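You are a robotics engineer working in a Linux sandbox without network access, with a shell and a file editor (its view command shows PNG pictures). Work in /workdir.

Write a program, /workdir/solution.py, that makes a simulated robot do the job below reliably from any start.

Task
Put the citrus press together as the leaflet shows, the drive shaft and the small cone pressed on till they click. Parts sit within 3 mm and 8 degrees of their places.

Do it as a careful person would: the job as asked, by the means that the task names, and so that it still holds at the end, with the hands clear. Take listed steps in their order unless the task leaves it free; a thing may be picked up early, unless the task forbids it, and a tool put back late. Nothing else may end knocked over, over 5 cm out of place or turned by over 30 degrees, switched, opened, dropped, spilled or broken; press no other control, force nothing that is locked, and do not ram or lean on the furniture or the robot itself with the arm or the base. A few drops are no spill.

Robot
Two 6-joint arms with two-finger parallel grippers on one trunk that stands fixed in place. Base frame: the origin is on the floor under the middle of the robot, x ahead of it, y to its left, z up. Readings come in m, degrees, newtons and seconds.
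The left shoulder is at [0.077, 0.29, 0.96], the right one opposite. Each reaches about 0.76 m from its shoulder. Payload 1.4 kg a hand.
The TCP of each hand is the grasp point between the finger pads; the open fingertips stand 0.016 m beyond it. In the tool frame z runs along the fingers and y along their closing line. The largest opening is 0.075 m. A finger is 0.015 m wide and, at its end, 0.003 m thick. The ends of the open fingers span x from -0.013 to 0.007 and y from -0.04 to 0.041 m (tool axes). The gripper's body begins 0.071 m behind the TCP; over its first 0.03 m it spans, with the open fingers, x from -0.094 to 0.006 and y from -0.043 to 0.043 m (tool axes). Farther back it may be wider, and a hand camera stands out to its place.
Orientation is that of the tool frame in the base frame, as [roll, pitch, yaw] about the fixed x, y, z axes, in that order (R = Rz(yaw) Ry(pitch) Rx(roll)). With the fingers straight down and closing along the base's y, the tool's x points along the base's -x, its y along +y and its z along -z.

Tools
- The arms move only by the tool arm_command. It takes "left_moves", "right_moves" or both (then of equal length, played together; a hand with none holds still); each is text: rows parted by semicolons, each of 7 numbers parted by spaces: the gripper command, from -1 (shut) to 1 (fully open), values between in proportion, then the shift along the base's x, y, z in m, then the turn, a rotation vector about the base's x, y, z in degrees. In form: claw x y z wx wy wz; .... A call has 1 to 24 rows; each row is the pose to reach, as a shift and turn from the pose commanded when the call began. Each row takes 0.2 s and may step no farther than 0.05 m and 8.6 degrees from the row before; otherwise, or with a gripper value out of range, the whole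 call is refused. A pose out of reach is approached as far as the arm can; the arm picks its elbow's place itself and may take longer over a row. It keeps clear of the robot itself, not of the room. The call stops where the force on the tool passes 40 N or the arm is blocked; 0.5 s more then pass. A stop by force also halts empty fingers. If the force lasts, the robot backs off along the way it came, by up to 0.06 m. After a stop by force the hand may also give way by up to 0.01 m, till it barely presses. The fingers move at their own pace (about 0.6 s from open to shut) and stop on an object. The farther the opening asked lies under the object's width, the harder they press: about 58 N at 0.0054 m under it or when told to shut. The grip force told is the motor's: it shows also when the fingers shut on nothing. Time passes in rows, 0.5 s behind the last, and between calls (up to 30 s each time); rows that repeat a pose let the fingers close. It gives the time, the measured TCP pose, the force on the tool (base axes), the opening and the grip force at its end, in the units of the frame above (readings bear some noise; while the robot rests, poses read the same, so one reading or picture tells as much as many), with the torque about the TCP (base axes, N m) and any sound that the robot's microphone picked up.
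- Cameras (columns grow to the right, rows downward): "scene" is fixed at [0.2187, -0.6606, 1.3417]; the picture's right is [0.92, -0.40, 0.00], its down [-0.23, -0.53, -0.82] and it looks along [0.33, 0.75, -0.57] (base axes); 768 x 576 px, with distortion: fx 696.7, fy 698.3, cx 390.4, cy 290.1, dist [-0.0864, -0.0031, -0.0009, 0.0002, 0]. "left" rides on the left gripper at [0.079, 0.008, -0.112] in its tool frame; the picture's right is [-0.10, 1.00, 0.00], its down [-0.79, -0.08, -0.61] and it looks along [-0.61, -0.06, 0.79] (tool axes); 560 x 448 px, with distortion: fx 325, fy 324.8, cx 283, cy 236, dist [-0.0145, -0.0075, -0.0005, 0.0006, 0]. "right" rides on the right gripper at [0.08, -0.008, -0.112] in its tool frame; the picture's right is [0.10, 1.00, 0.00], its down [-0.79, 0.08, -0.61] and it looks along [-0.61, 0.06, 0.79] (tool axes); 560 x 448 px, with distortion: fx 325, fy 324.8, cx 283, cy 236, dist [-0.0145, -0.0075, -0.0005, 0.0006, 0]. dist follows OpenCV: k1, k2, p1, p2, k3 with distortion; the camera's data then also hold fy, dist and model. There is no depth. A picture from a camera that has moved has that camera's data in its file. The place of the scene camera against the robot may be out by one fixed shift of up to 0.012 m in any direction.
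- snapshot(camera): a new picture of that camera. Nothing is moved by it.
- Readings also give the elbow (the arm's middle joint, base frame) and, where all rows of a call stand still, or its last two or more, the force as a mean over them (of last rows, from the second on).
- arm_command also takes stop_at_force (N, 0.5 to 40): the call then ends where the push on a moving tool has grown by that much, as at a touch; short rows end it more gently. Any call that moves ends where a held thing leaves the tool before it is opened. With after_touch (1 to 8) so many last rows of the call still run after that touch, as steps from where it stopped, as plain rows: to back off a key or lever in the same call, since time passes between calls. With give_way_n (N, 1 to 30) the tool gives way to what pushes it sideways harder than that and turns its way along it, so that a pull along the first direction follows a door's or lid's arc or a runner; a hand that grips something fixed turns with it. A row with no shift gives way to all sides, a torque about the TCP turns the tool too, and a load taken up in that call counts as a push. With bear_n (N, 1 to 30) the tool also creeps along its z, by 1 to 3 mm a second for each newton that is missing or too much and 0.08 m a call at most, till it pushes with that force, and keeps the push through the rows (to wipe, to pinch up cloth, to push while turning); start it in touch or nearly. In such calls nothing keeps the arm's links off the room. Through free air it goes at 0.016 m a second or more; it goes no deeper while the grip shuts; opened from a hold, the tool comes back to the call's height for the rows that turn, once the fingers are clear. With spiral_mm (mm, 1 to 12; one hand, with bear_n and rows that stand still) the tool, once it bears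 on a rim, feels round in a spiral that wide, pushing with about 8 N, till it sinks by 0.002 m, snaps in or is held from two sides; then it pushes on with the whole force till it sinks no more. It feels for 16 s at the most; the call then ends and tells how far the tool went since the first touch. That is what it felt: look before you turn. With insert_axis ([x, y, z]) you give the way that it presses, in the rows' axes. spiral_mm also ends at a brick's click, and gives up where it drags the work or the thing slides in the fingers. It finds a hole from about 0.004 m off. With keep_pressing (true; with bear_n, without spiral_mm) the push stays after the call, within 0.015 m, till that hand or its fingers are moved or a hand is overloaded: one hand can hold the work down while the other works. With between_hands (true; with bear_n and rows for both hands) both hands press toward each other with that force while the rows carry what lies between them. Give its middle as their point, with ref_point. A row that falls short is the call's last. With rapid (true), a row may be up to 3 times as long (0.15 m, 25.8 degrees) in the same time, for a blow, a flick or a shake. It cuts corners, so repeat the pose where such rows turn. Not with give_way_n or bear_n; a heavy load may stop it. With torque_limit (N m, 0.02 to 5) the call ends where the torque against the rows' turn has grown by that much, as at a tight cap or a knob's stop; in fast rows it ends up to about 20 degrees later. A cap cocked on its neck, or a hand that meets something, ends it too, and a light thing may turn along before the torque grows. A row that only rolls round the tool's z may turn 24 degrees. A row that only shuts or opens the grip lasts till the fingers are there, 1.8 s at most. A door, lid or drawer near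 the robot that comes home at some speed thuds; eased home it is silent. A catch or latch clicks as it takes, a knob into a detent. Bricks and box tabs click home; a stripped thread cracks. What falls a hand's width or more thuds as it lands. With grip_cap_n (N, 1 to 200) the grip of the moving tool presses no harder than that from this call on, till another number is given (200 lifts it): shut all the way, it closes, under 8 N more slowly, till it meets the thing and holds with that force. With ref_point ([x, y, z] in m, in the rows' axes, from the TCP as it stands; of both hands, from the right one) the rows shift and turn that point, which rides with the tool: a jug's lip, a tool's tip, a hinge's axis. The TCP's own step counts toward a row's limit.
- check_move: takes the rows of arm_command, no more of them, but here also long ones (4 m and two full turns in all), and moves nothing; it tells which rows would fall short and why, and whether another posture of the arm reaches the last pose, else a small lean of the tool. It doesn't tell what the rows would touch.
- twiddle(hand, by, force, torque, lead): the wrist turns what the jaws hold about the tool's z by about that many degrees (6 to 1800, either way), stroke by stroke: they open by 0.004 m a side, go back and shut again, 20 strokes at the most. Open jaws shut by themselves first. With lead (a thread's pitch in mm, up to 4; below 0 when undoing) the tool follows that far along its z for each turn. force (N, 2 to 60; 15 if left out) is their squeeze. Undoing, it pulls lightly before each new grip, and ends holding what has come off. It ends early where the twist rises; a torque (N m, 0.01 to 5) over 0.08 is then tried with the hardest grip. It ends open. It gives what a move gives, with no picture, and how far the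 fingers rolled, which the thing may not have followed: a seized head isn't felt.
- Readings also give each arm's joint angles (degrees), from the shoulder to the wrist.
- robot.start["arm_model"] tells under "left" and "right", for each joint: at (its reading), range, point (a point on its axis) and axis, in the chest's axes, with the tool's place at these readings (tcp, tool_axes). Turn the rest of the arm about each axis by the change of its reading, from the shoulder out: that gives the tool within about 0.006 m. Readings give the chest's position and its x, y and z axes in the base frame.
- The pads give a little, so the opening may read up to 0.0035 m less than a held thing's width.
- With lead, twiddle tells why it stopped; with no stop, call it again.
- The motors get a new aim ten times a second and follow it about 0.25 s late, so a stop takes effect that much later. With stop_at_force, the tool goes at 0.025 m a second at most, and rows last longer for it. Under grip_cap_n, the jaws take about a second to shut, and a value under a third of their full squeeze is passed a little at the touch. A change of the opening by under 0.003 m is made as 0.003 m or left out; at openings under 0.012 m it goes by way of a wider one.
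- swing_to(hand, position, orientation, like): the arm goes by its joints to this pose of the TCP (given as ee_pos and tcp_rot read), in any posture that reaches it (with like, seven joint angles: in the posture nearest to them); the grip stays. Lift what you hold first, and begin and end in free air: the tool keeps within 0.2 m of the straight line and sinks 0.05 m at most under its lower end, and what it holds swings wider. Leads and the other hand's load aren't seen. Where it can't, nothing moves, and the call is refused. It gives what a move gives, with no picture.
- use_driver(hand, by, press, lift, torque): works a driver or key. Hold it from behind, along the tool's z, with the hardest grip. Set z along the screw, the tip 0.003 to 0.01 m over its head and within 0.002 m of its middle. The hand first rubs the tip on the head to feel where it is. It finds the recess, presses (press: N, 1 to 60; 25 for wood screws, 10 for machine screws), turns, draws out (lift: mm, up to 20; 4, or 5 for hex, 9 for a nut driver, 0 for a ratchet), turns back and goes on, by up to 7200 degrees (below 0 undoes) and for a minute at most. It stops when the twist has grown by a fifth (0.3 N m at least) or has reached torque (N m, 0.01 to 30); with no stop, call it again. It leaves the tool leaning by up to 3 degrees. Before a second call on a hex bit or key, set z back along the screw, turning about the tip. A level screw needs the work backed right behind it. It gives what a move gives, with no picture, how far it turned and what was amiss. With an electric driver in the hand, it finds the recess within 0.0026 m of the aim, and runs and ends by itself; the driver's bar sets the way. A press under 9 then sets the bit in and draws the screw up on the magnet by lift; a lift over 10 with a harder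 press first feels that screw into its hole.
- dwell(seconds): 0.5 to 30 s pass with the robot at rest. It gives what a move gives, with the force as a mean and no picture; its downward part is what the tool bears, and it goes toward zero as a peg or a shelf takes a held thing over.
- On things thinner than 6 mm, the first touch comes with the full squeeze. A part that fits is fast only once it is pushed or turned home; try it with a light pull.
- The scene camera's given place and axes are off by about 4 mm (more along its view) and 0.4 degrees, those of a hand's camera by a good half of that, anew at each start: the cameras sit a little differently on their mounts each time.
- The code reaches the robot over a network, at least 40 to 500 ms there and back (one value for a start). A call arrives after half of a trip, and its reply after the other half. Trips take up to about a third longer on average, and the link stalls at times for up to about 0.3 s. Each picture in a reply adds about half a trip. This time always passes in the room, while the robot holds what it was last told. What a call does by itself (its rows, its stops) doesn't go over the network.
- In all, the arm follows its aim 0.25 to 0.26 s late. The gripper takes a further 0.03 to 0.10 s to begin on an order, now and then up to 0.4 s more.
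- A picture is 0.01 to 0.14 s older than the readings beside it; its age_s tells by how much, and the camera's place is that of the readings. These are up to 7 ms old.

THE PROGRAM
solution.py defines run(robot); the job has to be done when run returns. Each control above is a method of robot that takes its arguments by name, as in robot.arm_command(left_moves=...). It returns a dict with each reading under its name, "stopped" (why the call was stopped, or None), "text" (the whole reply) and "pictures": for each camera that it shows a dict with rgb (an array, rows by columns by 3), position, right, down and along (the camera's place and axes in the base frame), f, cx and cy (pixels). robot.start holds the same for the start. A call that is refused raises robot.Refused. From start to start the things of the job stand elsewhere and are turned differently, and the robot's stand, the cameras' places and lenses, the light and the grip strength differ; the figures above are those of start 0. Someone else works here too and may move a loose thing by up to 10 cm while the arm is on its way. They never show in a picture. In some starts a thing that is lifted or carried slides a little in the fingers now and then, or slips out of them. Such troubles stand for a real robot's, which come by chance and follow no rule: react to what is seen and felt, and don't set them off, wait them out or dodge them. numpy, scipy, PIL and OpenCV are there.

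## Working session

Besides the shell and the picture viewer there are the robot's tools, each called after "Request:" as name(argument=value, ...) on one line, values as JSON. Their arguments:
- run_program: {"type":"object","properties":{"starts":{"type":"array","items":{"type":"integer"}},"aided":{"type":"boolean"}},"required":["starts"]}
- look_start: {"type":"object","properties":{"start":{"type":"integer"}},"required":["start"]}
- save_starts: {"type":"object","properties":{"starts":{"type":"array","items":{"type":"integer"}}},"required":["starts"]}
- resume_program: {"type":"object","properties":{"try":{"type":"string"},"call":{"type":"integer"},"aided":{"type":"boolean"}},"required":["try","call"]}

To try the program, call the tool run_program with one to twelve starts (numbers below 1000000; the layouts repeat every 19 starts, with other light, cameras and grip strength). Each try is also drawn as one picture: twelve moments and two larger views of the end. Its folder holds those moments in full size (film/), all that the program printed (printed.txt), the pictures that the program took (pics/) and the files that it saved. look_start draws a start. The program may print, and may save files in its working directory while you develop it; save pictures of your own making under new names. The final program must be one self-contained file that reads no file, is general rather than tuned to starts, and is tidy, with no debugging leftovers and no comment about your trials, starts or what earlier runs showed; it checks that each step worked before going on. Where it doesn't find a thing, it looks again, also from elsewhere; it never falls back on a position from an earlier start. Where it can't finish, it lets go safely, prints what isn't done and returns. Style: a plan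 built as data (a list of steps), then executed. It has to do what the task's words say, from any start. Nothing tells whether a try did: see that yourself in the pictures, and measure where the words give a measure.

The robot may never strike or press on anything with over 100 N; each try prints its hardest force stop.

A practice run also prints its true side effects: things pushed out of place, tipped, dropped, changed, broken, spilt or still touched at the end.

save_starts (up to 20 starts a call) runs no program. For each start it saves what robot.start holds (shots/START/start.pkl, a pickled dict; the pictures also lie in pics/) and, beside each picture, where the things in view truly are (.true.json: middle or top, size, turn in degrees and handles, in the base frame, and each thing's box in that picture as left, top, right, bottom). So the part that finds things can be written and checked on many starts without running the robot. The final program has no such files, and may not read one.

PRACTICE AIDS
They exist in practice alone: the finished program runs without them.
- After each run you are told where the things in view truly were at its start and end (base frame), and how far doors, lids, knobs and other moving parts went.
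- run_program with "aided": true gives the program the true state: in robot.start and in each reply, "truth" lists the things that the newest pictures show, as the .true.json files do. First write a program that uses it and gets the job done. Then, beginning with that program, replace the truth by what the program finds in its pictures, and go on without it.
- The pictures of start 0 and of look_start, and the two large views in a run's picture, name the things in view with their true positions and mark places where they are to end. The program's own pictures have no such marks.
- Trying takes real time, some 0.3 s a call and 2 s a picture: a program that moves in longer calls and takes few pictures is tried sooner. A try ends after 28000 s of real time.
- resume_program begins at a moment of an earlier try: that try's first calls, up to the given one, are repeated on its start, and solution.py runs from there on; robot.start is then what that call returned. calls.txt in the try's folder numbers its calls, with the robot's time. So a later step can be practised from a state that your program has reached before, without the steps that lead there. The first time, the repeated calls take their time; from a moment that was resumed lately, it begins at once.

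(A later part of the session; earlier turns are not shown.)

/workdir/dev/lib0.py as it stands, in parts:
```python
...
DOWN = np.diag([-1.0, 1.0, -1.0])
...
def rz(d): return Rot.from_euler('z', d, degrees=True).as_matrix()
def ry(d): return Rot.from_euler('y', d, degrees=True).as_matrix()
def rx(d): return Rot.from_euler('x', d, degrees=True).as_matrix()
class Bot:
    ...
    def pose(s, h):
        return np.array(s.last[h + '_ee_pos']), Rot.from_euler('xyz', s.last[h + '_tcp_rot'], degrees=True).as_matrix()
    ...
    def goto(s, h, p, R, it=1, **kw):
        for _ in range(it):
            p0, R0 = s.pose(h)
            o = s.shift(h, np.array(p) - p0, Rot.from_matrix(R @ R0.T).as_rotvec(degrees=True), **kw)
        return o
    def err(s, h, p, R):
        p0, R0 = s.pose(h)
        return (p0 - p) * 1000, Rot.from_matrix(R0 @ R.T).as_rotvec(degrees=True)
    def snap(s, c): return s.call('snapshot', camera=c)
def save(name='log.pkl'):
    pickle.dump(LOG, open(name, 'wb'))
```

```bash
cd /workdir; ls -R runs/003_start2 | head -60; head -50 runs/003_start2/printed.txt | cut -c1-400; head -20 runs/003_start2/calls.txt | cut -c1-250
```

```text
runs/003_start2:
calls.txt
film
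film.png
log.pkl
pics
printed.txt
solution.py

runs/003_start2/film:
00_0s.png
01_2s.png
02_7s.png
03_14s.png
04_20s.png
05_25s.png
06_37s.png
07_43s.png
08_49s.png
09_55s.png
10_57s.png
11_57s.png

runs/003_start2/pics:
000_left.json
000_left.png
000_right.json
000_right.png
000_scene.json
000_scene.png
002_scene.json
002_scene.png
010_right.json
010_right.png
016_right.json
016_right.png
022_right.json
022_right.png
028_right.json
028_right.png
034_right.json
034_right.png
040_right.json
040_right.png
046_right.json
046_right.png
051_right.json
051_right.png
054_right.json
054_right.png
058_right.json
058_right.png
059_scene.json
059_scene.png
/workdir/runs/003_start2 ['Refused', 'start']
{'name': 'citrus press base', 'centre': [0.462, -0.083, 0.772], 'size': [0.11, 0.11, 0.064], 'yaw': -88.0, 'tilt': 0, 'foot_top_z': [0.74, 0.804]}
t: 1.4
left_ee_pos: [0.2612, 0.1526, 1.0339]
left_tcp_rot: [-179.8, 0.1, -179.8]
left_wrist_force: [0.9, -1.5, 1.0]
left_ft_torque: [-0.02, -0.03, -0.01]
left_grip_width: 0.075
left_gripper_force: 0.1
left_joint angles: [30.9, 4.0, 0.0, 88.1, 87.7, 89.9, 31.1]
left_elbow: [0.093, 0.2801, 1.2231]
left hand out of reach, approached as far as the arm can: row 4 (row 4: joint 4 at its end (1 is at the shoulder); short by 0.029 m and 0.0 degrees)
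right_ee_pos: [0.3051, -0.1402, 0.9776]
right_tcp_rot: [179.8, 0.5, 180.0]
right_wrist_force: [0.0, -0.6, 0.8]
right_ft_torque: [-0.02, 0.03, -0.02]
right_grip_width: 0.075
right_gripper_force: 0.1
right_joint angles: [29.0, 12.2, 0.0, 91.5, 75.7, 90.0, 29.0]
right_elbow: [0.126, -0.2628, 1.2181]
left joints allow a turn about the tool's z of: [160.0, -80.0]
chest position: [0.0001, 0.0, 0.96]
chest axes: [[1.0, 0.0, 0.0], [0.0, 1.0, 0.0], [0.0, 0.0, 1.0]]
dict_keys(['stopped', 'text', 't', 'left_ee_pos', 'left_tcp_rot', 'left_wrist_force', 'left_ft_torque', 'left_grip_width', 'left_gripper_force', 'left_joint angles', 'left_elbow', 'left hand out of reach, approached as far as the arm can', 'right_ee_pos', 'right_tcp_rot', 'right_wrist_force', 'right_ft_torque', 'right_grip_width', 'right_gripper_force', 'right_joint angles', 'right_elbow', "left j
taken
dict_keys(['stopped', 'text', 'taken', 'truth', 'pictures'])
right hand would fall short: row 1, 2, 3 (row 1: joint 4 at its end (1 is at the shoulder); short by 0.282 m and 0.0 degrees; no clear posture reaches the last pose from here; it does with the tool turned by [21.0, -21.0, 0.0] degrees about the base axes)
dict_keys(['stopped', 'text', 'right hand would fall short', 'truth', 'pictures'])
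large cone (array([3.3, 2.8, 2.8]), array([ 0.1002, -0.1999,  0.1002])) [0.8, -0.1, 0.8] None 7.4
large cone (array([-2.4, -0.2, -2.6]), array([-0.2003,  0.2998,  0.1005])) [0.0, -0.4, -0.1] None 8.4
seal ring (array([1.2, 1.9, 1.3]), array([ 0.2998, -0.2003, -0.0995])) [-2.4, -1.9, 0.8] None 13.9
seal ring (array([0.3, 1.1, 0.4]), array([-0.1   ,  0.0001, -0.1   ])) [-0.2, 0.1, 0.7] None 14.9
small cone (array([0.9, 2.3, 3.5]), array([ 0.4003, -0.2996,  0.101 ])) [0.5, -0.6, 0.1] None 20.0
small cone (array([-1.2, -0.7, -1.4]), array([ 0. , -0. , -0.1])) [-0.4, -0.8, 1.1] None 21.1
citrus press base (array([0. , 0.4, 2.6]), array([ 0.2998, -0.2003, -0.0995])) [-4.3, -2.3, 0.4] None 26.5
citrus press base (array([-1.1,  0.1, -1.9]), array([ 0. ,  0.5, -0. ])) [-2.5, -1.1, 0.0] None 27.6
dust cover (array([0.7, 0.8, 3.1]), array([ 0.1017, -0.4996,  0.4004])) [0.5, 1.3, 0.3] None 32.5
dust cover (array([-0.8,  0.5,  0.6]), array([ 0.1002, -0.1999,  0.1002])) [0.0, 0.5, 0.6] None 33.5
pulp strainer (array([-10.9,  -1.5,   8.1]), array([-0.4018,  2.0996,  0.1073])) [0.5, 0.0, 0.0] None 38.0
pulp strainer (array([ 0.8,  0.4, -1.2]), array([ 0.1   ,  0.3   , -0.0003])) [1.9, -0.5, 0.4] None 39.1
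pulp wiper (array([  8. , -18.9,  13.7]), array([ 1.4003, -0.2988,  0.1037])) [-0.6, -1.9, 0.6] None 44.6
pulp wiper (array([  4.2, -15.8,  12.2]), array([ 1.3   , -0.1   ,  0.0011])) [-0.7, 0.0, -0.7] None 45.5
1 1.4 s arm_command
2 1.6 s snapshot
3 1.9 s check_move
4 3.4 s arm_command
5 4.6 s arm_command
6 5.7 s arm_command
7 7.4 s arm_command
8 8.4 s arm_command
9 8.7 s snapshot
10 10.4 s arm_command
11 12.1 s arm_command
12 13.9 s arm_command
13 14.9 s arm_command
14 15.1 s snapshot
15 16.9 s arm_command
16 18.5 s arm_command
17 20.0 s arm_command
18 21.1 s arm_command
19 21.2 s snapshot
20 22.8 s arm_command
```

```bash
cd /workdir; cat > dev/mont.py <<'E'
import sys,cv2,numpy as np,os
def mont(ims,out,cols=3,scale=1.0,labels=None):
    ims=[cv2.imread(i) if isinstance(i,str) else i for i in ims]
    ims=[cv2.resize(i,None,fx=scale,fy=scale,interpolation=cv2.INTER_CUBIC if scale>1 else cv2.INTER_AREA) for i in ims]
    h=max(i.shape[0] for i in ims);w=max(i.shape[1] for i in ims)
    rows=(len(ims)+cols-1)//cols
    M=np.zeros((rows*h,cols*w,3),np.uint8)
    for k,i in enumerate(ims):
        y,x=k//cols*h,k%cols*w
        M[y:y+i.shape[0],x:x+i.shape[1]]=i
        if labels: cv2.putText(M,str(labels[k]),(x+4,y+16),0,0.5,(0,255,255),1,cv2.LINE_AA)
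    cv2.imwrite(out,M)
if __name__=='__main__':
    out,cols,scale=sys.argv[1],int(sys.argv[2]),float(sys.argv[3])
    mont(sys.argv[4:],out,cols,scale,[os.path.basename(a) for a in sys.argv[4:]])
E
cd runs/003_start2/pics; python3 ../../../dev/mont.py /workdir/tmp/a.png 3 1.0 0[1-5]*_right.png | head
```

```text
(no output)
```

View /workdir/tmp/a.png

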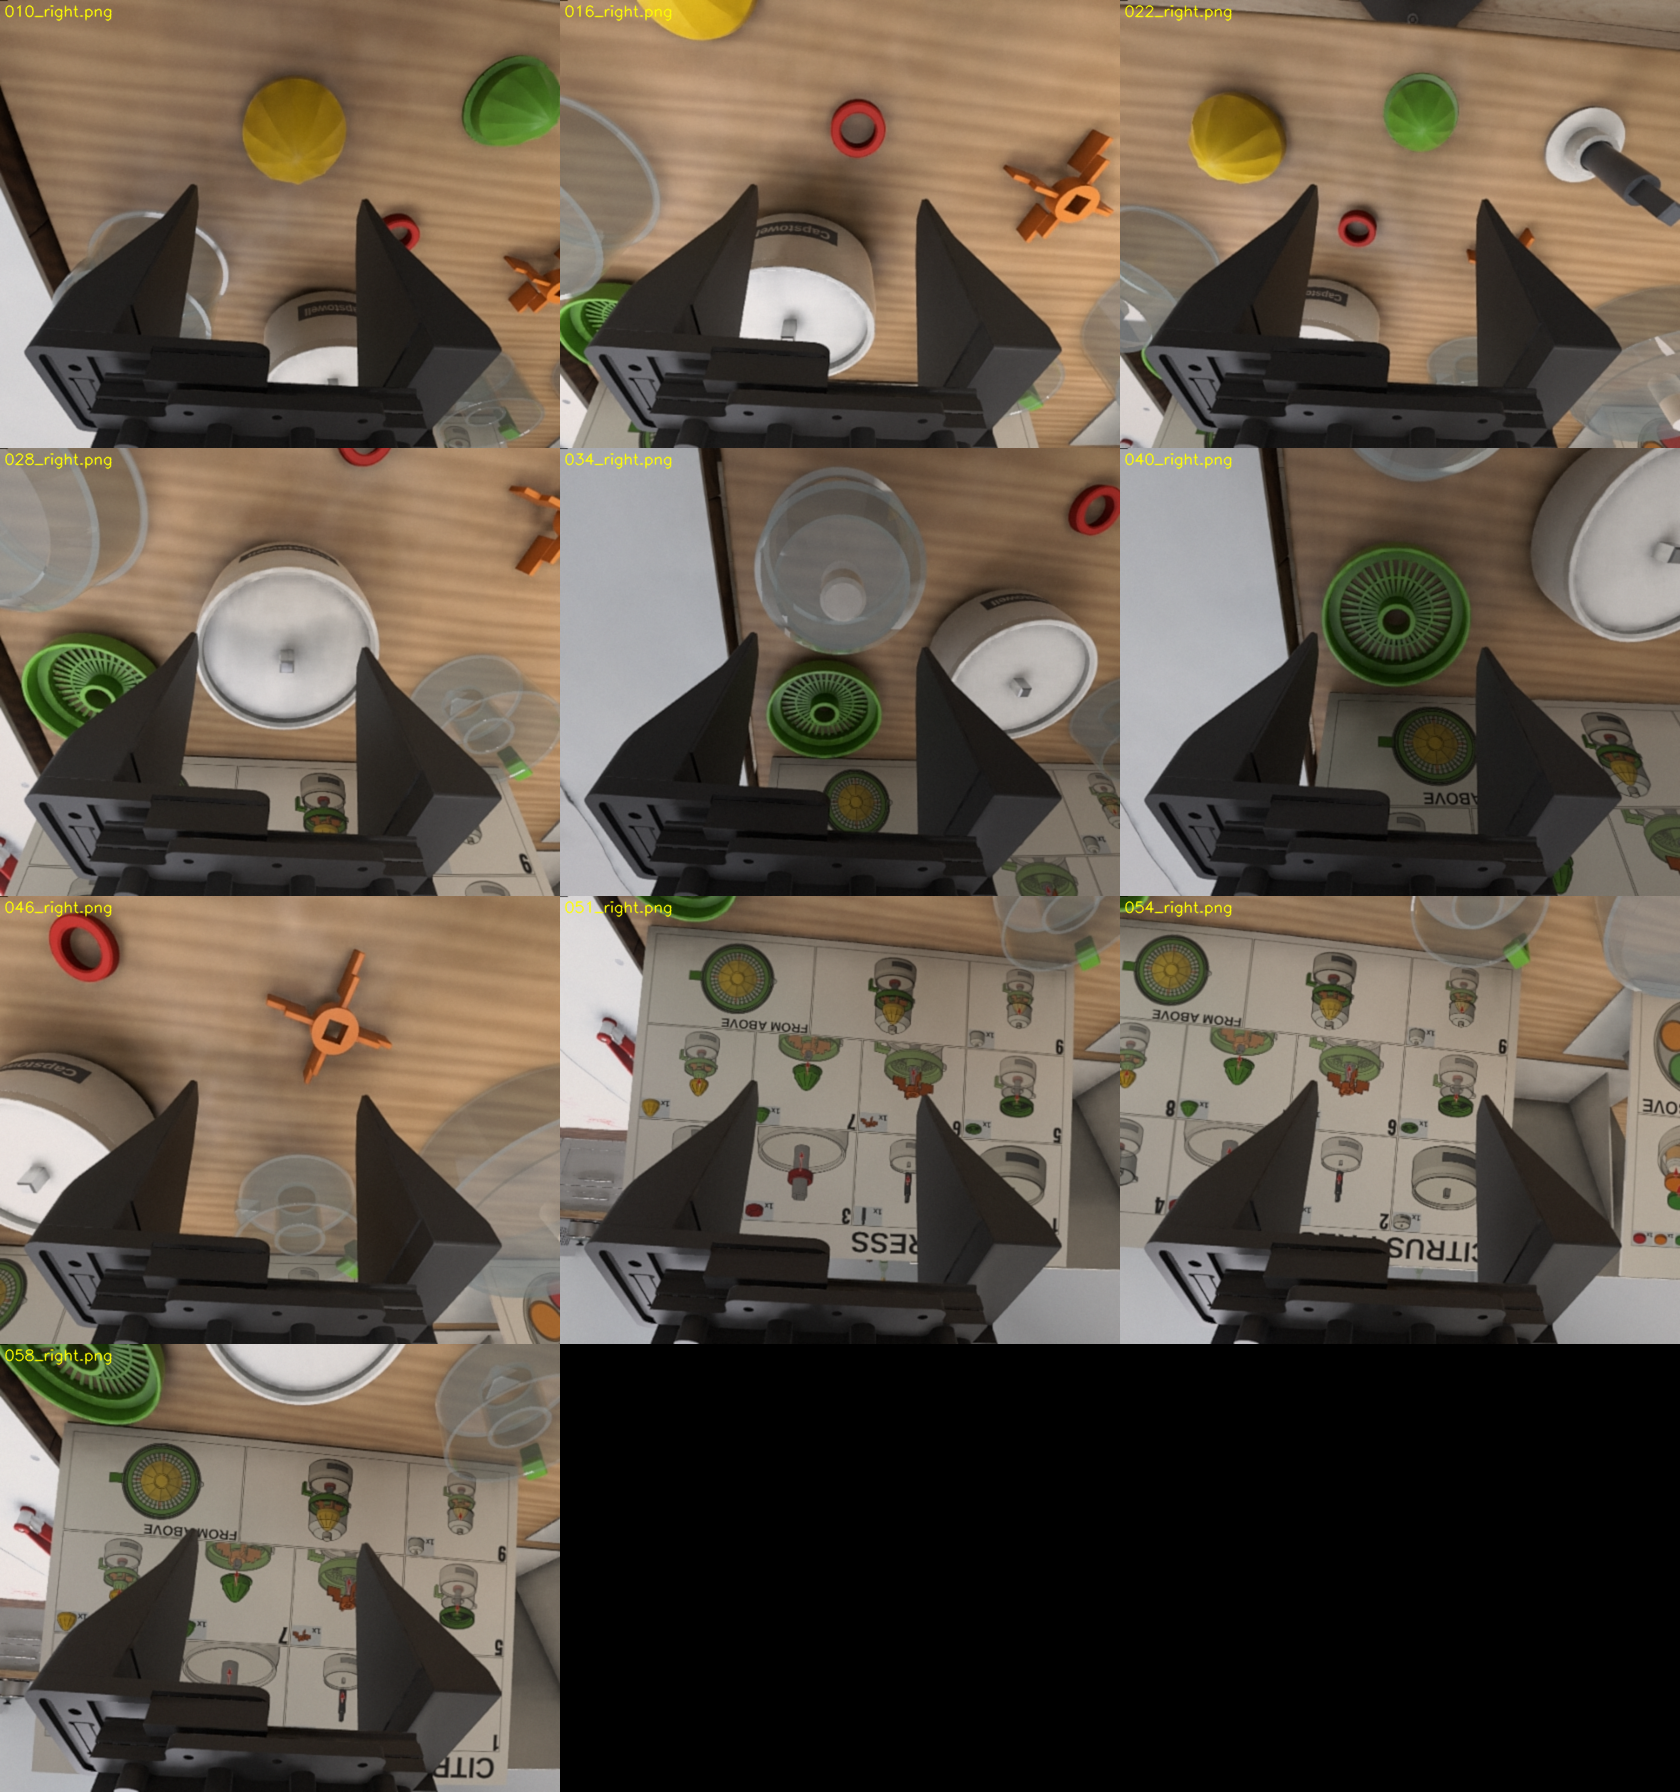

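```bash
cd /workdir; cat > dev/ut.py <<'E'
import pickle,cv2,numpy as np,sys,glob,json
from scipy.spatial.transform import Rotation as Rot
from scipy.optimize import least_squares
np.set_printoptions(precision=4, suppress=True, linewidth=200)
sys.path.insert(0,'/workdir/dev')
from mont import mont
def load(run): return pickle.load(open(glob.glob(f'/workdir/runs/{run}*/log.pkl')[0],'rb'))
def pics(L):
    out=[];last=None
    for i,(n,kw,o) in enumerate(L):
        if 'left_ee_pos' in o: last=o
        for c,p in o.get('pictures',{}).items(): out.append(dict(i=i,cam=c,pic=p,rd=last,truth={t['name']:t for t in o.get('truth',[])}))
    return out
def camRt(p):
    R=np.array([p['right'],p['down'],p['along']]).T; u,_,v=np.linalg.svd(R); return u@v,np.array(p['position'])
def proj(p,X,Rt=None):
    R,t=Rt or camRt(p); q=(np.asarray(X)-t)@R; x=q[...,0]/q[...,2]; y=q[...,1]/q[...,2]
    k1,k2,p1,p2,k3=p['dist']; r2=x*x+y*y; s=1+k1*r2+k2*r2*r2
    return np.stack([p['f']*(x*s+2*p1*x*y+p2*(r2+2*x*x))+p['cx'],p['fy']*(y*s+p1*(r2+2*y*y)+2*p2*x*y)+p['cy']],-1)
def circ(c,r,z,n=90):
    a=np.linspace(0,2*np.pi,n); return np.stack([c[0]+r*np.cos(a),c[1]+r*np.sin(a),z+0*a],1)
def bgr(p): return np.ascontiguousarray(p['rgb'][:,:,::-1])
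def line(im,uv,col=(255,0,255),s=1):
    if np.abs(uv).max()<1e4: cv2.polylines(im,[np.int32(((uv+.5)*s-.5)*16)],False,col,1,cv2.LINE_AA,4)
E
cat > tmp/o.py <<'E'
import sys; sys.path.insert(0,'dev')
from ut import *
P=pics(load('003'))
T={}
for q in P: T.update(q['truth'])
ims=[]
for q in P[1:3]+P[4:11]:
    im=bgr(q['pic'])
    for n,t in T.items():
        if n in('leaflet',): continue
        for z in t['foot_top_z']: line(im,proj(q['pic'],circ(t['centre'],t['size'][1]/2,z)))
    ims.append(im)
mont(ims,'tmp/a.png',3)
E
python3 tmp/o.py
```

```text
(no output)
```

View /workdir/tmp/a.png

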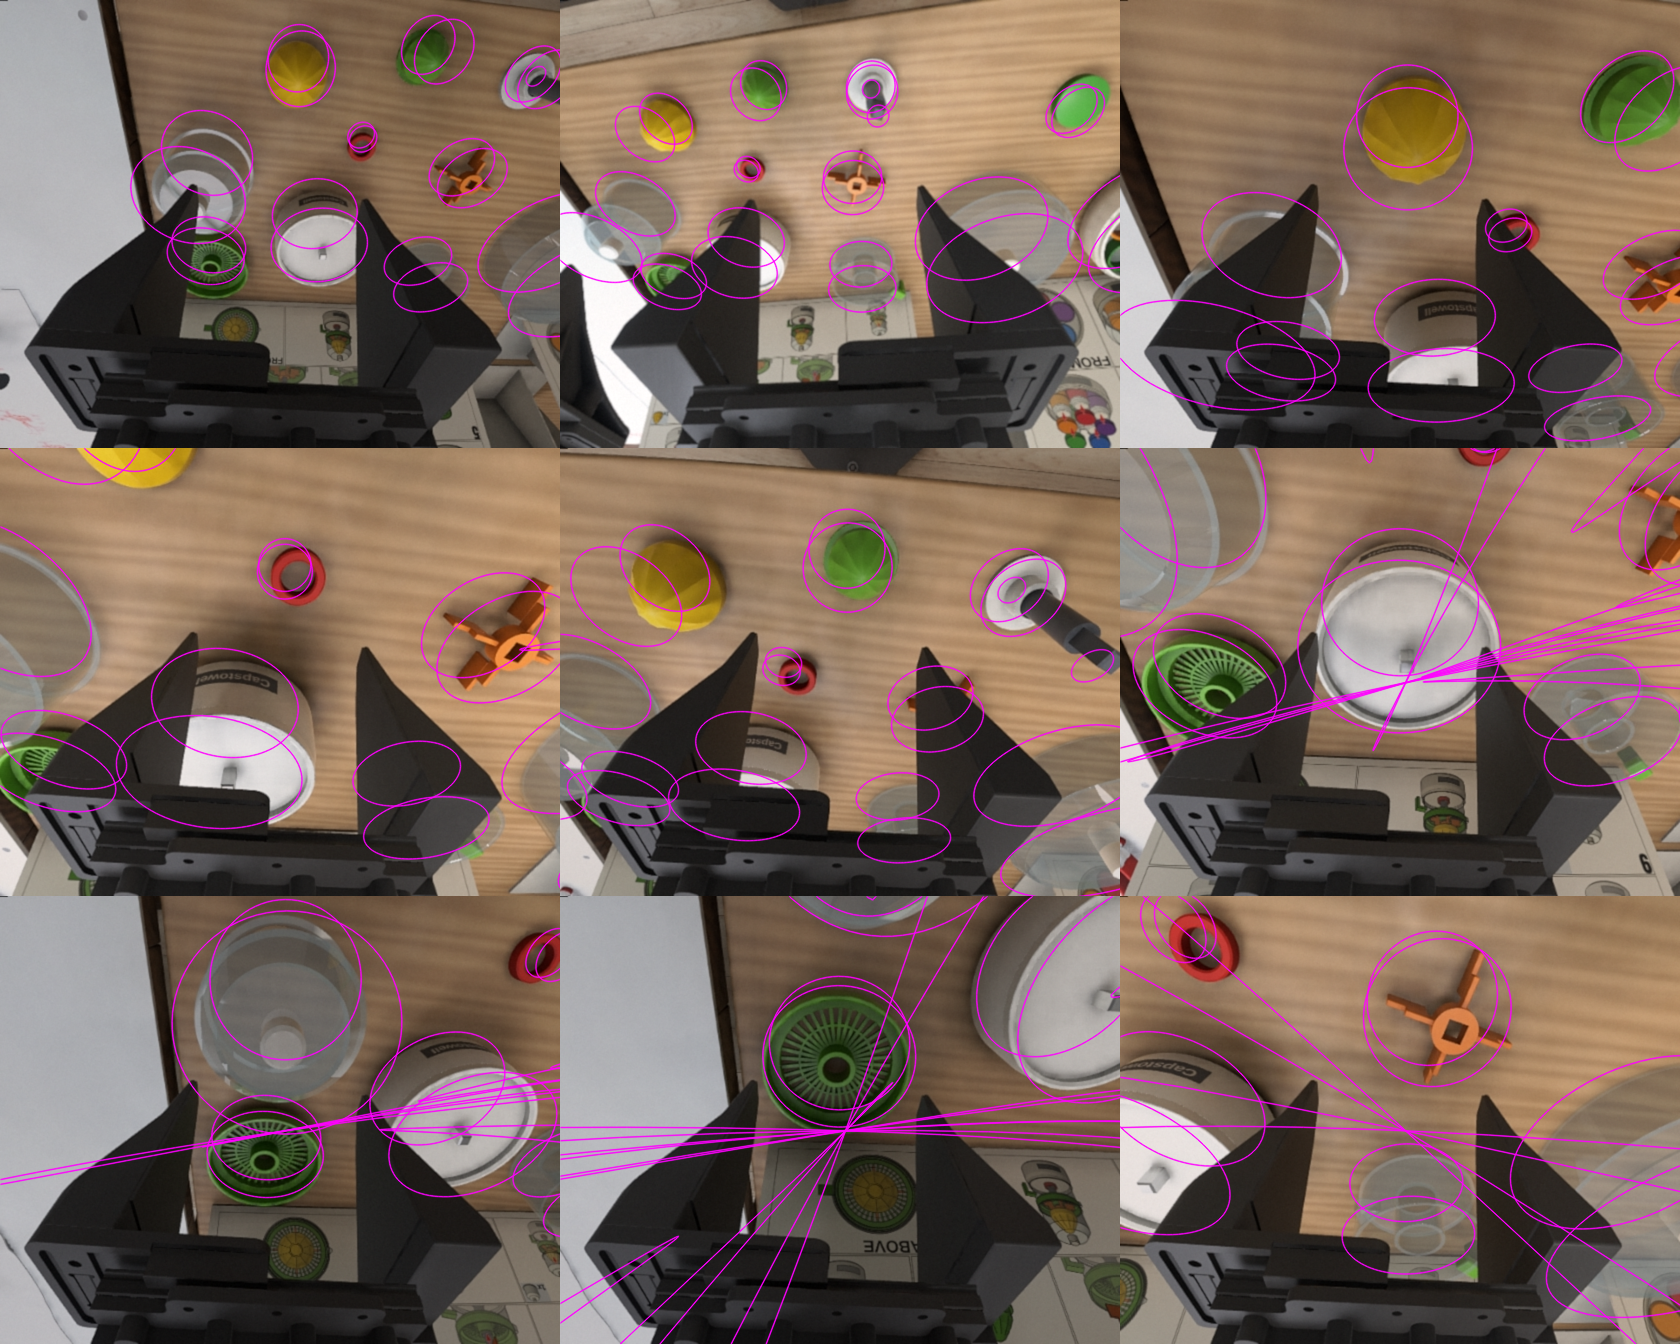

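```bash
cd /workdir; cat > tmp/k.py <<'E'
import sys; sys.path.insert(0,'dev')
from ut import *
L=load('003')
for n,kw,o in L:
    for l in o['text'].split('\n'):
        if 'reach' in l or 'short' in l: print(l[:250])
for s in [0,1,2,3,17]:
  st=pickle.load(open(f'shots/{s}/start.pkl','rb'))
  for h in ['left','right']:
    m=st['arm_model'][h]; P=np.array(m['point']);A=np.array(m['axis']);at=np.array(m['at']); tcp=np.array(m['tcp']);Rt=np.array(m['tool_axes']).T
    # go to the canonical posture
    q=np.array([0,0,0,90,90,90,0.])
    T=np.eye(4); pts=[];ax=[]
    for j in range(7):
        pts.append(T[:3,:3]@P[j]+T[:3,3]); ax.append(T[:3,:3]@A[j])
        if j==2: continue
        R=Rot.from_rotvec(A[j]/np.linalg.norm(A[j])*(q[j]-at[j]),degrees=True).as_matrix(); M=np.eye(4);M[:3,:3]=R;M[:3,3]=P[j]-R@P[j]; T=T@M
    print(s,h,np.array(pts)[[0,1,3,4,5,6]].ravel(),T[:3,:3]@tcp+T[:3,3])
    if s==0: print(np.array(ax),T[:3,:3]@Rt)
st=L[0][2]
def fk(h,q):
    m=st['arm_model'][h]; P=np.array(m['point']);A=np.array(m['axis']);at=np.array(m['at']); T=np.eye(4)
    for j in [0,1,3,4,5,6]:
        R=Rot.from_rotvec(A[j]/np.linalg.norm(A[j])*(q[j]-at[j]),degrees=True).as_matrix(); M=np.eye(4);M[:3,:3]=R;M[:3,3]=P[j]-R@P[j]; T=T@M
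    return T[:3,:3]@m['tcp']+T[:3,3]+[0,0,0.96],T[:3,:3]@np.array(m['tool_axes']).T
for n,kw,o in L[::5]:
    if 'right_ee_pos' in o:
        p,R=fk('right',o['right_joint angles']); print(o['right_joint angles'],(p-o['right_ee_pos'])*1e3,Rot.from_matrix(R@Rot.from_euler('xyz',o['right_tcp_rot'],degrees=True).as_matrix().T).as_rotvec(degrees=True))
E
python3 tmp/k.py
```

```text
left hand out of reach, approached as far as the arm can: row 4 (row 4: joint 4 at its end (1 is at the shoulder); short by 0.029 m and 0.0 degrees)
right hand would fall short: row 1, 2, 3 (row 1: joint 4 at its end (1 is at the shoulder); short by 0.282 m and 0.0 degrees; no clear posture reaches the last pose from here; it does with the tool turned by [21.0, -21.0, 0.0] degrees about the base 
left hand out of reach, approached as far as the arm can: row 4 (row 4: joint 4 at its end (1 is at the shoulder); short by 0.01 m and 0.0 degrees)
right hand out of reach, approached as far as the arm can: row 4 (row 4: joint 4 at its end (1 is at the shoulder); short by 0.009 m and 0.0 degrees)
right hand out of reach, approached as far as the arm can: row 3 (row 3: joint 4 at its end (1 is at the shoulder); short by 0.019 m and 0.0 degrees)
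right hand out of reach, approached as far as the arm can: row 6 (row 6: joint 4 at its end (1 is at the shoulder); short by 0.031 m and 1.0 degrees)
right hand out of reach, approached as far as the arm can: row 7 (row 7: joint 4 at its end (1 is at the shoulder); short by 0.028 m and 0.0 degrees)
right hand out of reach, approached as far as the arm can: row 1 (row 1: joint 4 at its end (1 is at the shoulder); short by 0.019 m and 1.0 degrees)
right hand out of reach, approached as far as the arm can: row 1 (row 1: joint 4 at its end (1 is at the shoulder); short by 0.017 m and 0.0 degrees)
right hand out of reach, approached as far as the arm can: row 5 (row 5: the arm can't take that pose from this posture; short by 0.024 m and 0.0 degrees)
right hand out of reach, approached as far as the arm can: row 1 (row 1: the arm can't take that pose from this posture; short by 0.023 m and 1.0 degrees)
0 left [ 0.06    0.3    -0.0409  0.08    0.3     0.      0.08    0.2999  0.264   0.325   0.3     0.324   0.3645  0.3     0.25    0.325   0.3     0.2147] [0.281  0.3001 0.0837]
[[ 0.      0.     -1.    ]
 [-0.      1.      0.    ]
 [ 0.      0.      0.    ]
 [-0.      1.     -0.    ]
 [-0.      1.      0.    ]
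 [ 1.      0.      0.    ]
 [-0.0001 -0.      1.    ]] [[-1.     -0.      0.0001]
 [-0.      1.      0.    ]
 [-0.0001  0.     -1.    ]]
0 right [ 0.06   -0.3    -0.0409  0.08   -0.2999  0.      0.08   -0.3     0.264   0.325  -0.3     0.324   0.3645 -0.3001  0.25    0.325  -0.3     0.2147] [ 0.281  -0.3     0.0837]
[[ 0.      0.      1.    ]
 [ 0.0001  1.      0.    ]
 [ 0.      0.      0.    ]
 [ 0.0001  1.      0.    ]
 [ 0.0001  1.     -0.    ]
 [-1.      0.      0.0001]
 [-0.     -0.     -1.    ]] [[-1.      0.0001 -0.    ]
 [ 0.      1.     -0.    ]
 [ 0.     -0.     -1.    ]]
1 left [ 0.06    0.3    -0.0409  0.08    0.2999 -0.      0.08    0.3     0.264   0.325   0.3     0.324   0.3645  0.3     0.25    0.325   0.3     0.2147] [0.281  0.3    0.0837]
1 right [ 0.06   -0.3    -0.0409  0.0799 -0.3     0.      0.08   -0.3     0.264   0.3249 -0.3     0.324   0.3645 -0.3     0.25    0.325  -0.3     0.2147] [ 0.281  -0.3     0.0838]
2 left [ 0.06    0.3    -0.0409  0.08    0.3    -0.      0.08    0.3     0.264   0.325   0.3     0.3239  0.3645  0.3001  0.2499  0.3251  0.3     0.2146] [0.281  0.3    0.0837]
2 right [ 0.06   -0.3    -0.0409  0.08   -0.3    -0.      0.08   -0.3     0.264   0.325  -0.3     0.324   0.3645 -0.3     0.25    0.325  -0.3     0.2147] [ 0.2809 -0.3     0.0837]
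3 left [ 0.06    0.3    -0.0409  0.08    0.3     0.      0.08    0.2999  0.264   0.325   0.3     0.324   0.3645  0.3     0.25    0.325   0.3     0.2147] [0.281  0.3001 0.0836]
3 right [ 0.06   -0.3    -0.0409  0.08   -0.3     0.      0.08   -0.2999  0.264   0.325  -0.3     0.324   0.3645 -0.3     0.25    0.325  -0.3     0.2147] [ 0.2809 -0.3     0.0837]
17 left [ 0.06    0.3    -0.0409  0.08    0.3     0.      0.08    0.2999  0.264   0.325   0.3     0.324   0.3645  0.2999  0.25    0.325   0.3     0.2147] [0.281  0.3    0.0837]
17 right [ 0.06   -0.3    -0.0409  0.08   -0.2999  0.      0.08   -0.3     0.264   0.325  -0.3     0.324   0.3645 -0.3001  0.25    0.325  -0.3     0.2147] [ 0.281  -0.3     0.0837]
[29.0, 12.2, 0.0, 91.5, 75.7, 90.0, 29.0] [0.0572 0.4526 0.0193] [ 0.0918 -0.0207 -0.0073]
[28.9, 13.4, 0.0, 102.6, 63.6, 90.0, 29.0] [0.013  0.2596 0.1727] [-0.0053 -0.0457 -0.0075]
[31.1, 14.9, 0.0, 102.0, 63.3, 90.0, 31.1] [0.0277 0.3464 0.214 ] [ 0.0972 -0.0247 -0.0073]
[35.4, 38.0, 0.0, 68.9, 74.1, 90.1, 35.5] [-0.0124 -0.2573 -0.2457] [-0.0621  0.0601 -0.1096]
[48.0, 28.1, 0.0, 83.9, 68.6, 90.0, 48.1] [ 0.0009 -0.4076 -0.4393] [-0.0481  0.0047 -0.0081]
[26.9, 51.9, 0.0, 43.0, 84.8, 89.8, 26.8] [-0.1438 -0.2023  0.1477] [ 0.0149 -0.0735  0.0932]
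[11.5, 30.9, 0.0, 79.4, 70.4, 90.0, 11.7] [ 0.2923 -0.1526  0.5561] [-0.0396 -0.1109 -0.0072]
[8.8, 61.0, 0.0, 30.4, 84.3, 90.0, 8.9] [-0.2198  0.0259  0.1337] [ 0.0698 -0.0448 -0.0264]
[43.0, 76.6, 0.0, 17.8, 84.1, 89.1, 42.9] [-0.0794  0.2168  0.1836] [-0.0204 -0.0821  0.0977]
[41.6, 59.3, 0.0, 18.1, 74.9, 112.1, 35.5] [-0.4098 -0.2832 -0.0127] [ 0.0126  0.0231 -0.0822]
```

```bash
cd /workdir; cat > dev/kin0.py <<'E'
SIDE = {'left': 1.0, 'right': -1.0}
LOW = np.array([-148, -88, 2, -88, 2, -118.0]); HIGH = np.array([173, 118, 175, 88, 178, 118.0])
def tool(yaw, lean): return rz(yaw) @ ry(-lean) @ DOWN
def fk(h, q):
    s = SIDE[h]
    R = rz(-s * q[0]); p = np.array([0.06, 0.3 * s, 0.96]) + R @ [0.02, 0, 0]
    R = R @ ry(q[1]); p = p + R @ [0, 0, 0.264]
    R = R @ ry(q[2] - 90); p = p + R @ [0.245, 0, 0.06]
    R = R @ ry(q[3] - 90); p = p + R @ [0, 0, -0.074]
    R = R @ rx(s * (q[4] - 90)) @ rz(s * q[5]); p = p + R @ [-0.044, 0, -0.1663]
    return p, R @ DOWN
def ik(h, p, R):
    s = SIDE[h]; F = R @ DOWN
    w = p - F @ [-0.044, 0, -0.1663] - [0.06, 0.3 * s, 0.96]
    a = np.degrees(np.arctan2(w[1], w[0])); G = rz(-a) @ F
    pitch = np.degrees(np.arctan2(G[0, 2], G[2, 2])); roll = -np.degrees(np.arcsin(G[1, 2])); spin = np.degrees(np.arctan2(G[1, 0], G[1, 1]))
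    r = np.hypot(w[0], w[1]) - 0.02 + 0.074 * np.sin(np.radians(pitch)); z = w[2] + 0.074 * np.cos(np.radians(pitch))
    l1, l2 = 0.264, np.hypot(0.245, 0.06); d = np.hypot(r, z)
    c = (d * d - l1 * l1 - l2 * l2) / (2 * l1 * l2)
    if c > 1: return None
    bend = np.arccos(c)
    q2 = np.degrees(np.arctan2(r, z) - np.arctan2(l2 * np.sin(bend), l1 + l2 * c))
    q3 = np.degrees(bend + np.arctan2(0.06, 0.245))
    q = np.array([-s * a, q2, q3, pitch + 180 - q2 - q3, 90 + s * roll, s * spin])
    return q if (q > LOW + 2).all() and (q < HIGH - 2).all() else None
CAM = np.array([0.079, 0, -0.112])
def view(target, dist, yaw, lean, off):
    """Tool pose whose camera sees target at dist, off degrees from the vertical."""
    R = tool(yaw, lean); d = rz(yaw) @ [np.sin(np.radians(off)), 0, -np.cos(np.radians(off))]
    return np.array(target) - dist * d - R @ CAM, R
E
cat > dev/e2.py <<'E'
def hand_points(w=0.075):
    P = []
    for z in np.linspace(0.016, -0.071, 8):
        f = (0.016 - z) / 0.087
        for x in (0.007, -0.013 - 0.08 * f * f):
            for y in (-1, 1): P += [[x, y * w / 2, z], [x, y * (w / 2 + 0.003 + 0.018 * f), z]]
    for x in np.linspace(-0.094, 0.01, 5):
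        for y in np.linspace(-0.055, 0.055, 5): P.append([x, y, -0.071])
    for d in np.array([[1,0,0],[-1,0,0],[0,1,0],[0,-1,0],[0,0,1],[0,0,-1]]): P.append(CAM + [0.01, 0, -0.013] + 0.022 * d)
    return np.array(P)
def clear(T, p, R):
    X = p + hand_points() @ R.T; m = X[:, 2].min() - 0.74
    for n, t in T.items():
        c = t['centre']
        if n == 'leaflet': continue
        m = min(m, np.maximum(np.hypot(X[:, 0] - c[0], X[:, 1] - c[1]) - t['size'][0] / 2, X[:, 2] - t['foot_top_z'][1]).min())
    lx = T['clear dome']['centre'][0] + 0.116
    m = min(m, np.maximum(lx + 0.25 * (X[:, 2] - 0.74) - X[:, 0], X[:, 2] - 1.03).min())
    m = min(m, np.maximum(X[:, 0] - 0.15, X[:, 2] - 0.92).min())
    return m
def run(robot):
    b = Bot(robot)
    T = {t['name']: t for t in robot.start['truth']}
    rng = np.random.default_rng(1)
    def travel(h, p, R):
        p0, R0 = b.pose(h)
        for z in (0.92, 0.90, 0.88):
            a, c = np.r_[p0[:2], max(z, p0[2])], np.r_[p[:2], max(z, p[2])]
            if ik(h, a, R0) is not None and ik(h, c, R) is not None: break
        b.goto(h, a, R0, hold=0, step=0.04); b.goto(h, c, R, hold=0, step=0.04); return b.goto(h, p, R, hold=2)
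    try:
        b.goto('left', [0.25, 0.45, 0.97], tool(30, 10))
        for h, names in [('right', ['seal ring', 'large cone', 'dust cover', 'pulp strainer', 'citrus press base']), ('left', ['drive shaft', 'small cone', 'pulp wiper', 'juice jug', 'citrus press base'])]:
            for n in names:
                c = np.array(T[n]['centre']); az = np.degrees(np.arctan2(c[1] - 0.3 * SIDE[h], c[0] - 0.06))
                for off in (10, 35, 55, 72):
                    best = None
                    for _ in range(400):
                        lean = rng.uniform(max(off - 42, -10), max(off - 10, 5)); dist = rng.uniform(0.14, 0.3)
                        p, R = view(c, dist, az + rng.uniform(-60, 60), lean, off)
                        if (best is None or dist < best[0]) and ik(h, p, R) is not None and ik(h, np.r_[p[:2], max(0.88, p[2])], R) is not None and clear(T, p, R) > 0.02: best = dist, p, R
                    if best is None: print('none', n, off); continue
                    o = travel(h, best[1], best[2]); b.snap(h)
                    print(h, n, off, round(best[0], 3), b.err(h, best[1], best[2]), o['stopped'])
                b.snap('scene')
            travel(h, np.array([0.25, 0.45 * SIDE[h], 0.97]), tool(30 * SIDE[h], 10))
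        b.snap('scene')
    finally:
        save()
E
cat dev/lib0.py dev/kin0.py dev/e2.py > solution.py; python3 - <<'E'
exec(open('solution.py').read())
import pickle
L=pickle.load(open('runs/003_start2/log.pkl','rb'))
for n,kw,o in L[::6]:
    if 'left_ee_pos' in o:
      for h in SIDE:
        q=np.delete(o[h+'_joint angles'],2); p,R=fk(h,q); qq=ik(h,p,R); print(h,(p-o[h+'_ee_pos'])*1e3, None if qq is None else np.abs(qq-q).max())
E
```

```text
left [ 0.2066 -0.2723  0.0853] 4.263256414560601e-14
right [0.1038 0.4529 0.0156] 1.4210854715202004e-14
left [ 0.2161 -0.1282 -0.1522] None
right [-0.1254  0.4738  0.2239] 4.263256414560601e-14
left [ 0.0213 -0.0318 -0.3935] None
right [-0.018  -0.0525 -0.1877] 2.842170943040401e-14
left [-0.0003 -0.1026 -0.1139] None
right [ 0.4598  0.07   -0.1093] 7.105427357601002e-15
left [ 0.0997 -0.2026 -0.0139] None
right [ 0.3464 -0.153   0.5475] 1.4210854715202004e-14
left [ 0.1997 -0.2026  0.0861] None
right [ 0.117  -0.2388  0.0003] 2.842170943040401e-14
left [ 0.2997 -0.2026  0.0861] None
right [0.3636 0.1486 0.5164] 7.105427357601002e-14
left [-0.0197 -0.2259 -0.2747] None
right [-0.0076 -0.3048 -0.6834] 1.4210854715202004e-14
```

Request:
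run_program(starts=[12], aided=true)

```text
start 12: the program ran to its end; ended at 229 s after 150 calls; force stops 0; side effects: none; picture: runs/004_start12/film.png
truly, at the start (base frame, m): citrus press base middle [0.552, 0.024, 0.772], turned -175.0 degrees; seal ring middle [0.371, -0.074, 0.745], turned 94.0 degrees; juice jug middle [0.629, 0.18, 0.766], turned 50.0 degrees; pulp strainer middle [0.62, -0.12, 0.752], turned -82.0 degrees; pulp wiper middle [0.477, 0.205, 0.753], turned -98.0 degrees; large cone middle [0.424, -0.001, 0.765], turned 151.0 degrees; dust cover middle [0.495, -0.123, 0.787], turned -92.0 degrees; drive shaft middle [0.378, 0.214, 0.79], turned -80.0 degrees; small cone middle [0.366, 0.114, 0.759], turned 149.0 degrees; shaft holder middle [0.378, 0.214, 0.751], turned -80.0 degrees; green jar lid middle [0.415, 0.43, 0.746], turned -90.0 degrees; clear dome middle [0.585, 0.355, 0.782], turned -90.0 degrees; red jar lid middle [0.415, 0.52, 0.746], turned -90.0 degrees
truly, at the end (base frame, m): citrus press base middle [0.552, 0.024, 0.772], turned -175.0 degrees; seal ring middle [0.371, -0.074, 0.745], turned 94.0 degrees; juice jug middle [0.629, 0.18, 0.766], turned 50.0 degrees; pulp strainer middle [0.62, -0.12, 0.752], turned -82.0 degrees; large cone middle [0.369, -0.017, 0.765], turned 151.0 degrees; dust cover middle [0.495, -0.123, 0.787], turned -92.0 degrees; small cone middle [0.366, 0.114, 0.759], turned 149.0 degrees; orange jar lid middle [0.415, 0.61, 0.746], turned -90.0 degrees; shaft holder middle [0.378, 0.214, 0.751], turned -80.0 degrees; clear dome middle [0.585, 0.355, 0.782], turned -90.0 degrees; yoghurt maker middle [0.58, 0.575, 0.766], turned -90.0 degrees
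 10
right pulp strainer 35 0.243 (array([ 0.2131, -1.6729, -0.3375]), array([-0.1073,  0.1427, -0.2907])) None
right pulp strainer 55 0.209 (array([-1.2783, -0.2423,  5.1876]), array([ 0.0534, -0.3018, -0.1022])) None
right pulp strainer 72 0.181 (array([1.7085, 0.0979, 0.7447]), array([ 0.1283, -0.0913,  0.405 ])) None
none citrus press base 10
none citrus press base 35
right citrus press base 55 0.17 (array([ 0.    , -0.7503,  2.6779]), array([-0.0959,  0.0468, -0.1434])) None
right citrus press base 72 0.169 (array([0.6631, 2.3159, 1.2241]), array([ 0.282 , -0.2328, -0.101 ])) None
left drive shaft 10 0.14 (array([ 0.1676, -0.0522,  0.9283]), array([ 0.0323, -0.0844, -0.091 ])) None
left drive shaft 35 0.14 (array([1.0826, 0.2679, 3.0169]), array([-0.3429, -0.396 ,  0.1889])) None
left drive shaft 55 0.14 (array([-0.6421, -1.5687,  1.9967]), array([-0.1671, -0.348 ,  0.3077])) None
left drive shaft 72 0.141 (array([-0.0203,  1.1911,  3.023 ]), array([-0.1814,  0.0745,  0.1073])) None
left small cone 10 0.14 (array([ 2.0324, -0.53  ,  1.0521]), array([-0.1328, -0.2295,  0.1745])) None
left small cone 35 0.141 (array([ 1.2026, -1.2359,  3.9807]), array([-0.5148, -0.3566,  0.1842])) None
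left small cone 55 0.14 (array([-0.4742,  1.0812,  0.8156]), array([-0.2471, -0.5841, -0.0215])) None
left small cone 72 0.141 (array([ 0.4353, -1.1567,  1.3147]), array([-0.0895, -0.3744,  0.0008])) None
left pulp wiper 10 0.171 (array([2.215 , 0.9651, 3.1267]), array([-0.2389, -0.1109,  0.2233])) None
left pulp wiper 35 0.146 (array([ 2.3815, -0.8311,  5.1861]), array([-0.3722, -0.2654,  0.07  ])) None
left pulp wiper 55 0.151 (array([ 1.0225, -0.7405,  3.7949]), array([ 0.0488, -0.3848, -0.0402])) None
left pulp wiper 72 0.215 (array([-0.852 ,  0.6146,  0.3806]), array([-0.1695, -0.0522,  0.1015])) None
none juice jug 10
left juice jug 35 0.247 (array([-2.3795, -0.1519, -3.431 ]), array([ 0.0977,  0.9364, -0.009 ])) None
left juice jug 55 0.167 (array([ 1.7791, -3.0393,  8.981 ]), array([-0.0973, -0.9816,  0.056 ])) None
left juice jug 72 0.144 (array([ 1.2904, -0.3259,  7.412 ]), array([-0.1204, -0.9091, -0.024 ])) None
none citrus press base 10
left citrus press base 35 0.221 (array([-5.3787, -1.609 , -0.7521]), array([ 0.3222,  0.7757, -0.522 ])) None
left citrus press base 55 0.174 (array([ 0.4249, -1.0921,  5.2712]), array([-0.2287, -0.5803, -0.0842])) None
left citrus press base 72 0.17 (array([-1.0136,  0.0959,  4.3094]), array([-0.3436, -0.2147, -0.2774])) None
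```

```bash
cd /workdir; cat > tmp/c.py <<'E'
import sys; sys.path.insert(0,'dev')
from ut import *
P=pics(load('004'))[3:]
names=[l.split(' (')[0] for l in open('runs/004_start12/printed.txt') if l.startswith(('left','right'))]
H=[q for q in P if q['cam']!='scene']
ims=[];lab=[]
for k,(q,l) in enumerate(zip(H,names)):
    n=' '.join(l.split()[1:-2]); t=q['truth'].get(n)
    if t is None: continue
    uv=proj(q['pic'],np.array(t['centre'])); d=np.linalg.norm(t['centre']-q['pic']['position']); r=325*max(t['size'])/d*0.62+12
    M=np.array([[200/r,0,200-uv[0]*200/r],[0,200/r,200-uv[1]*200/r]]); im=cv2.warpAffine(bgr(q['pic']),M,(400,400),flags=cv2.INTER_CUBIC)
    ims.append(im[::-1,::-1].copy());lab.append(f'{k} {l}')
mont(ims[:16],'tmp/a.png',4,1,lab[:16]);mont(ims[16:],'tmp/b.png',4,1,lab[16:])
E
python3 tmp/c.py
```

```text
(no output)
```

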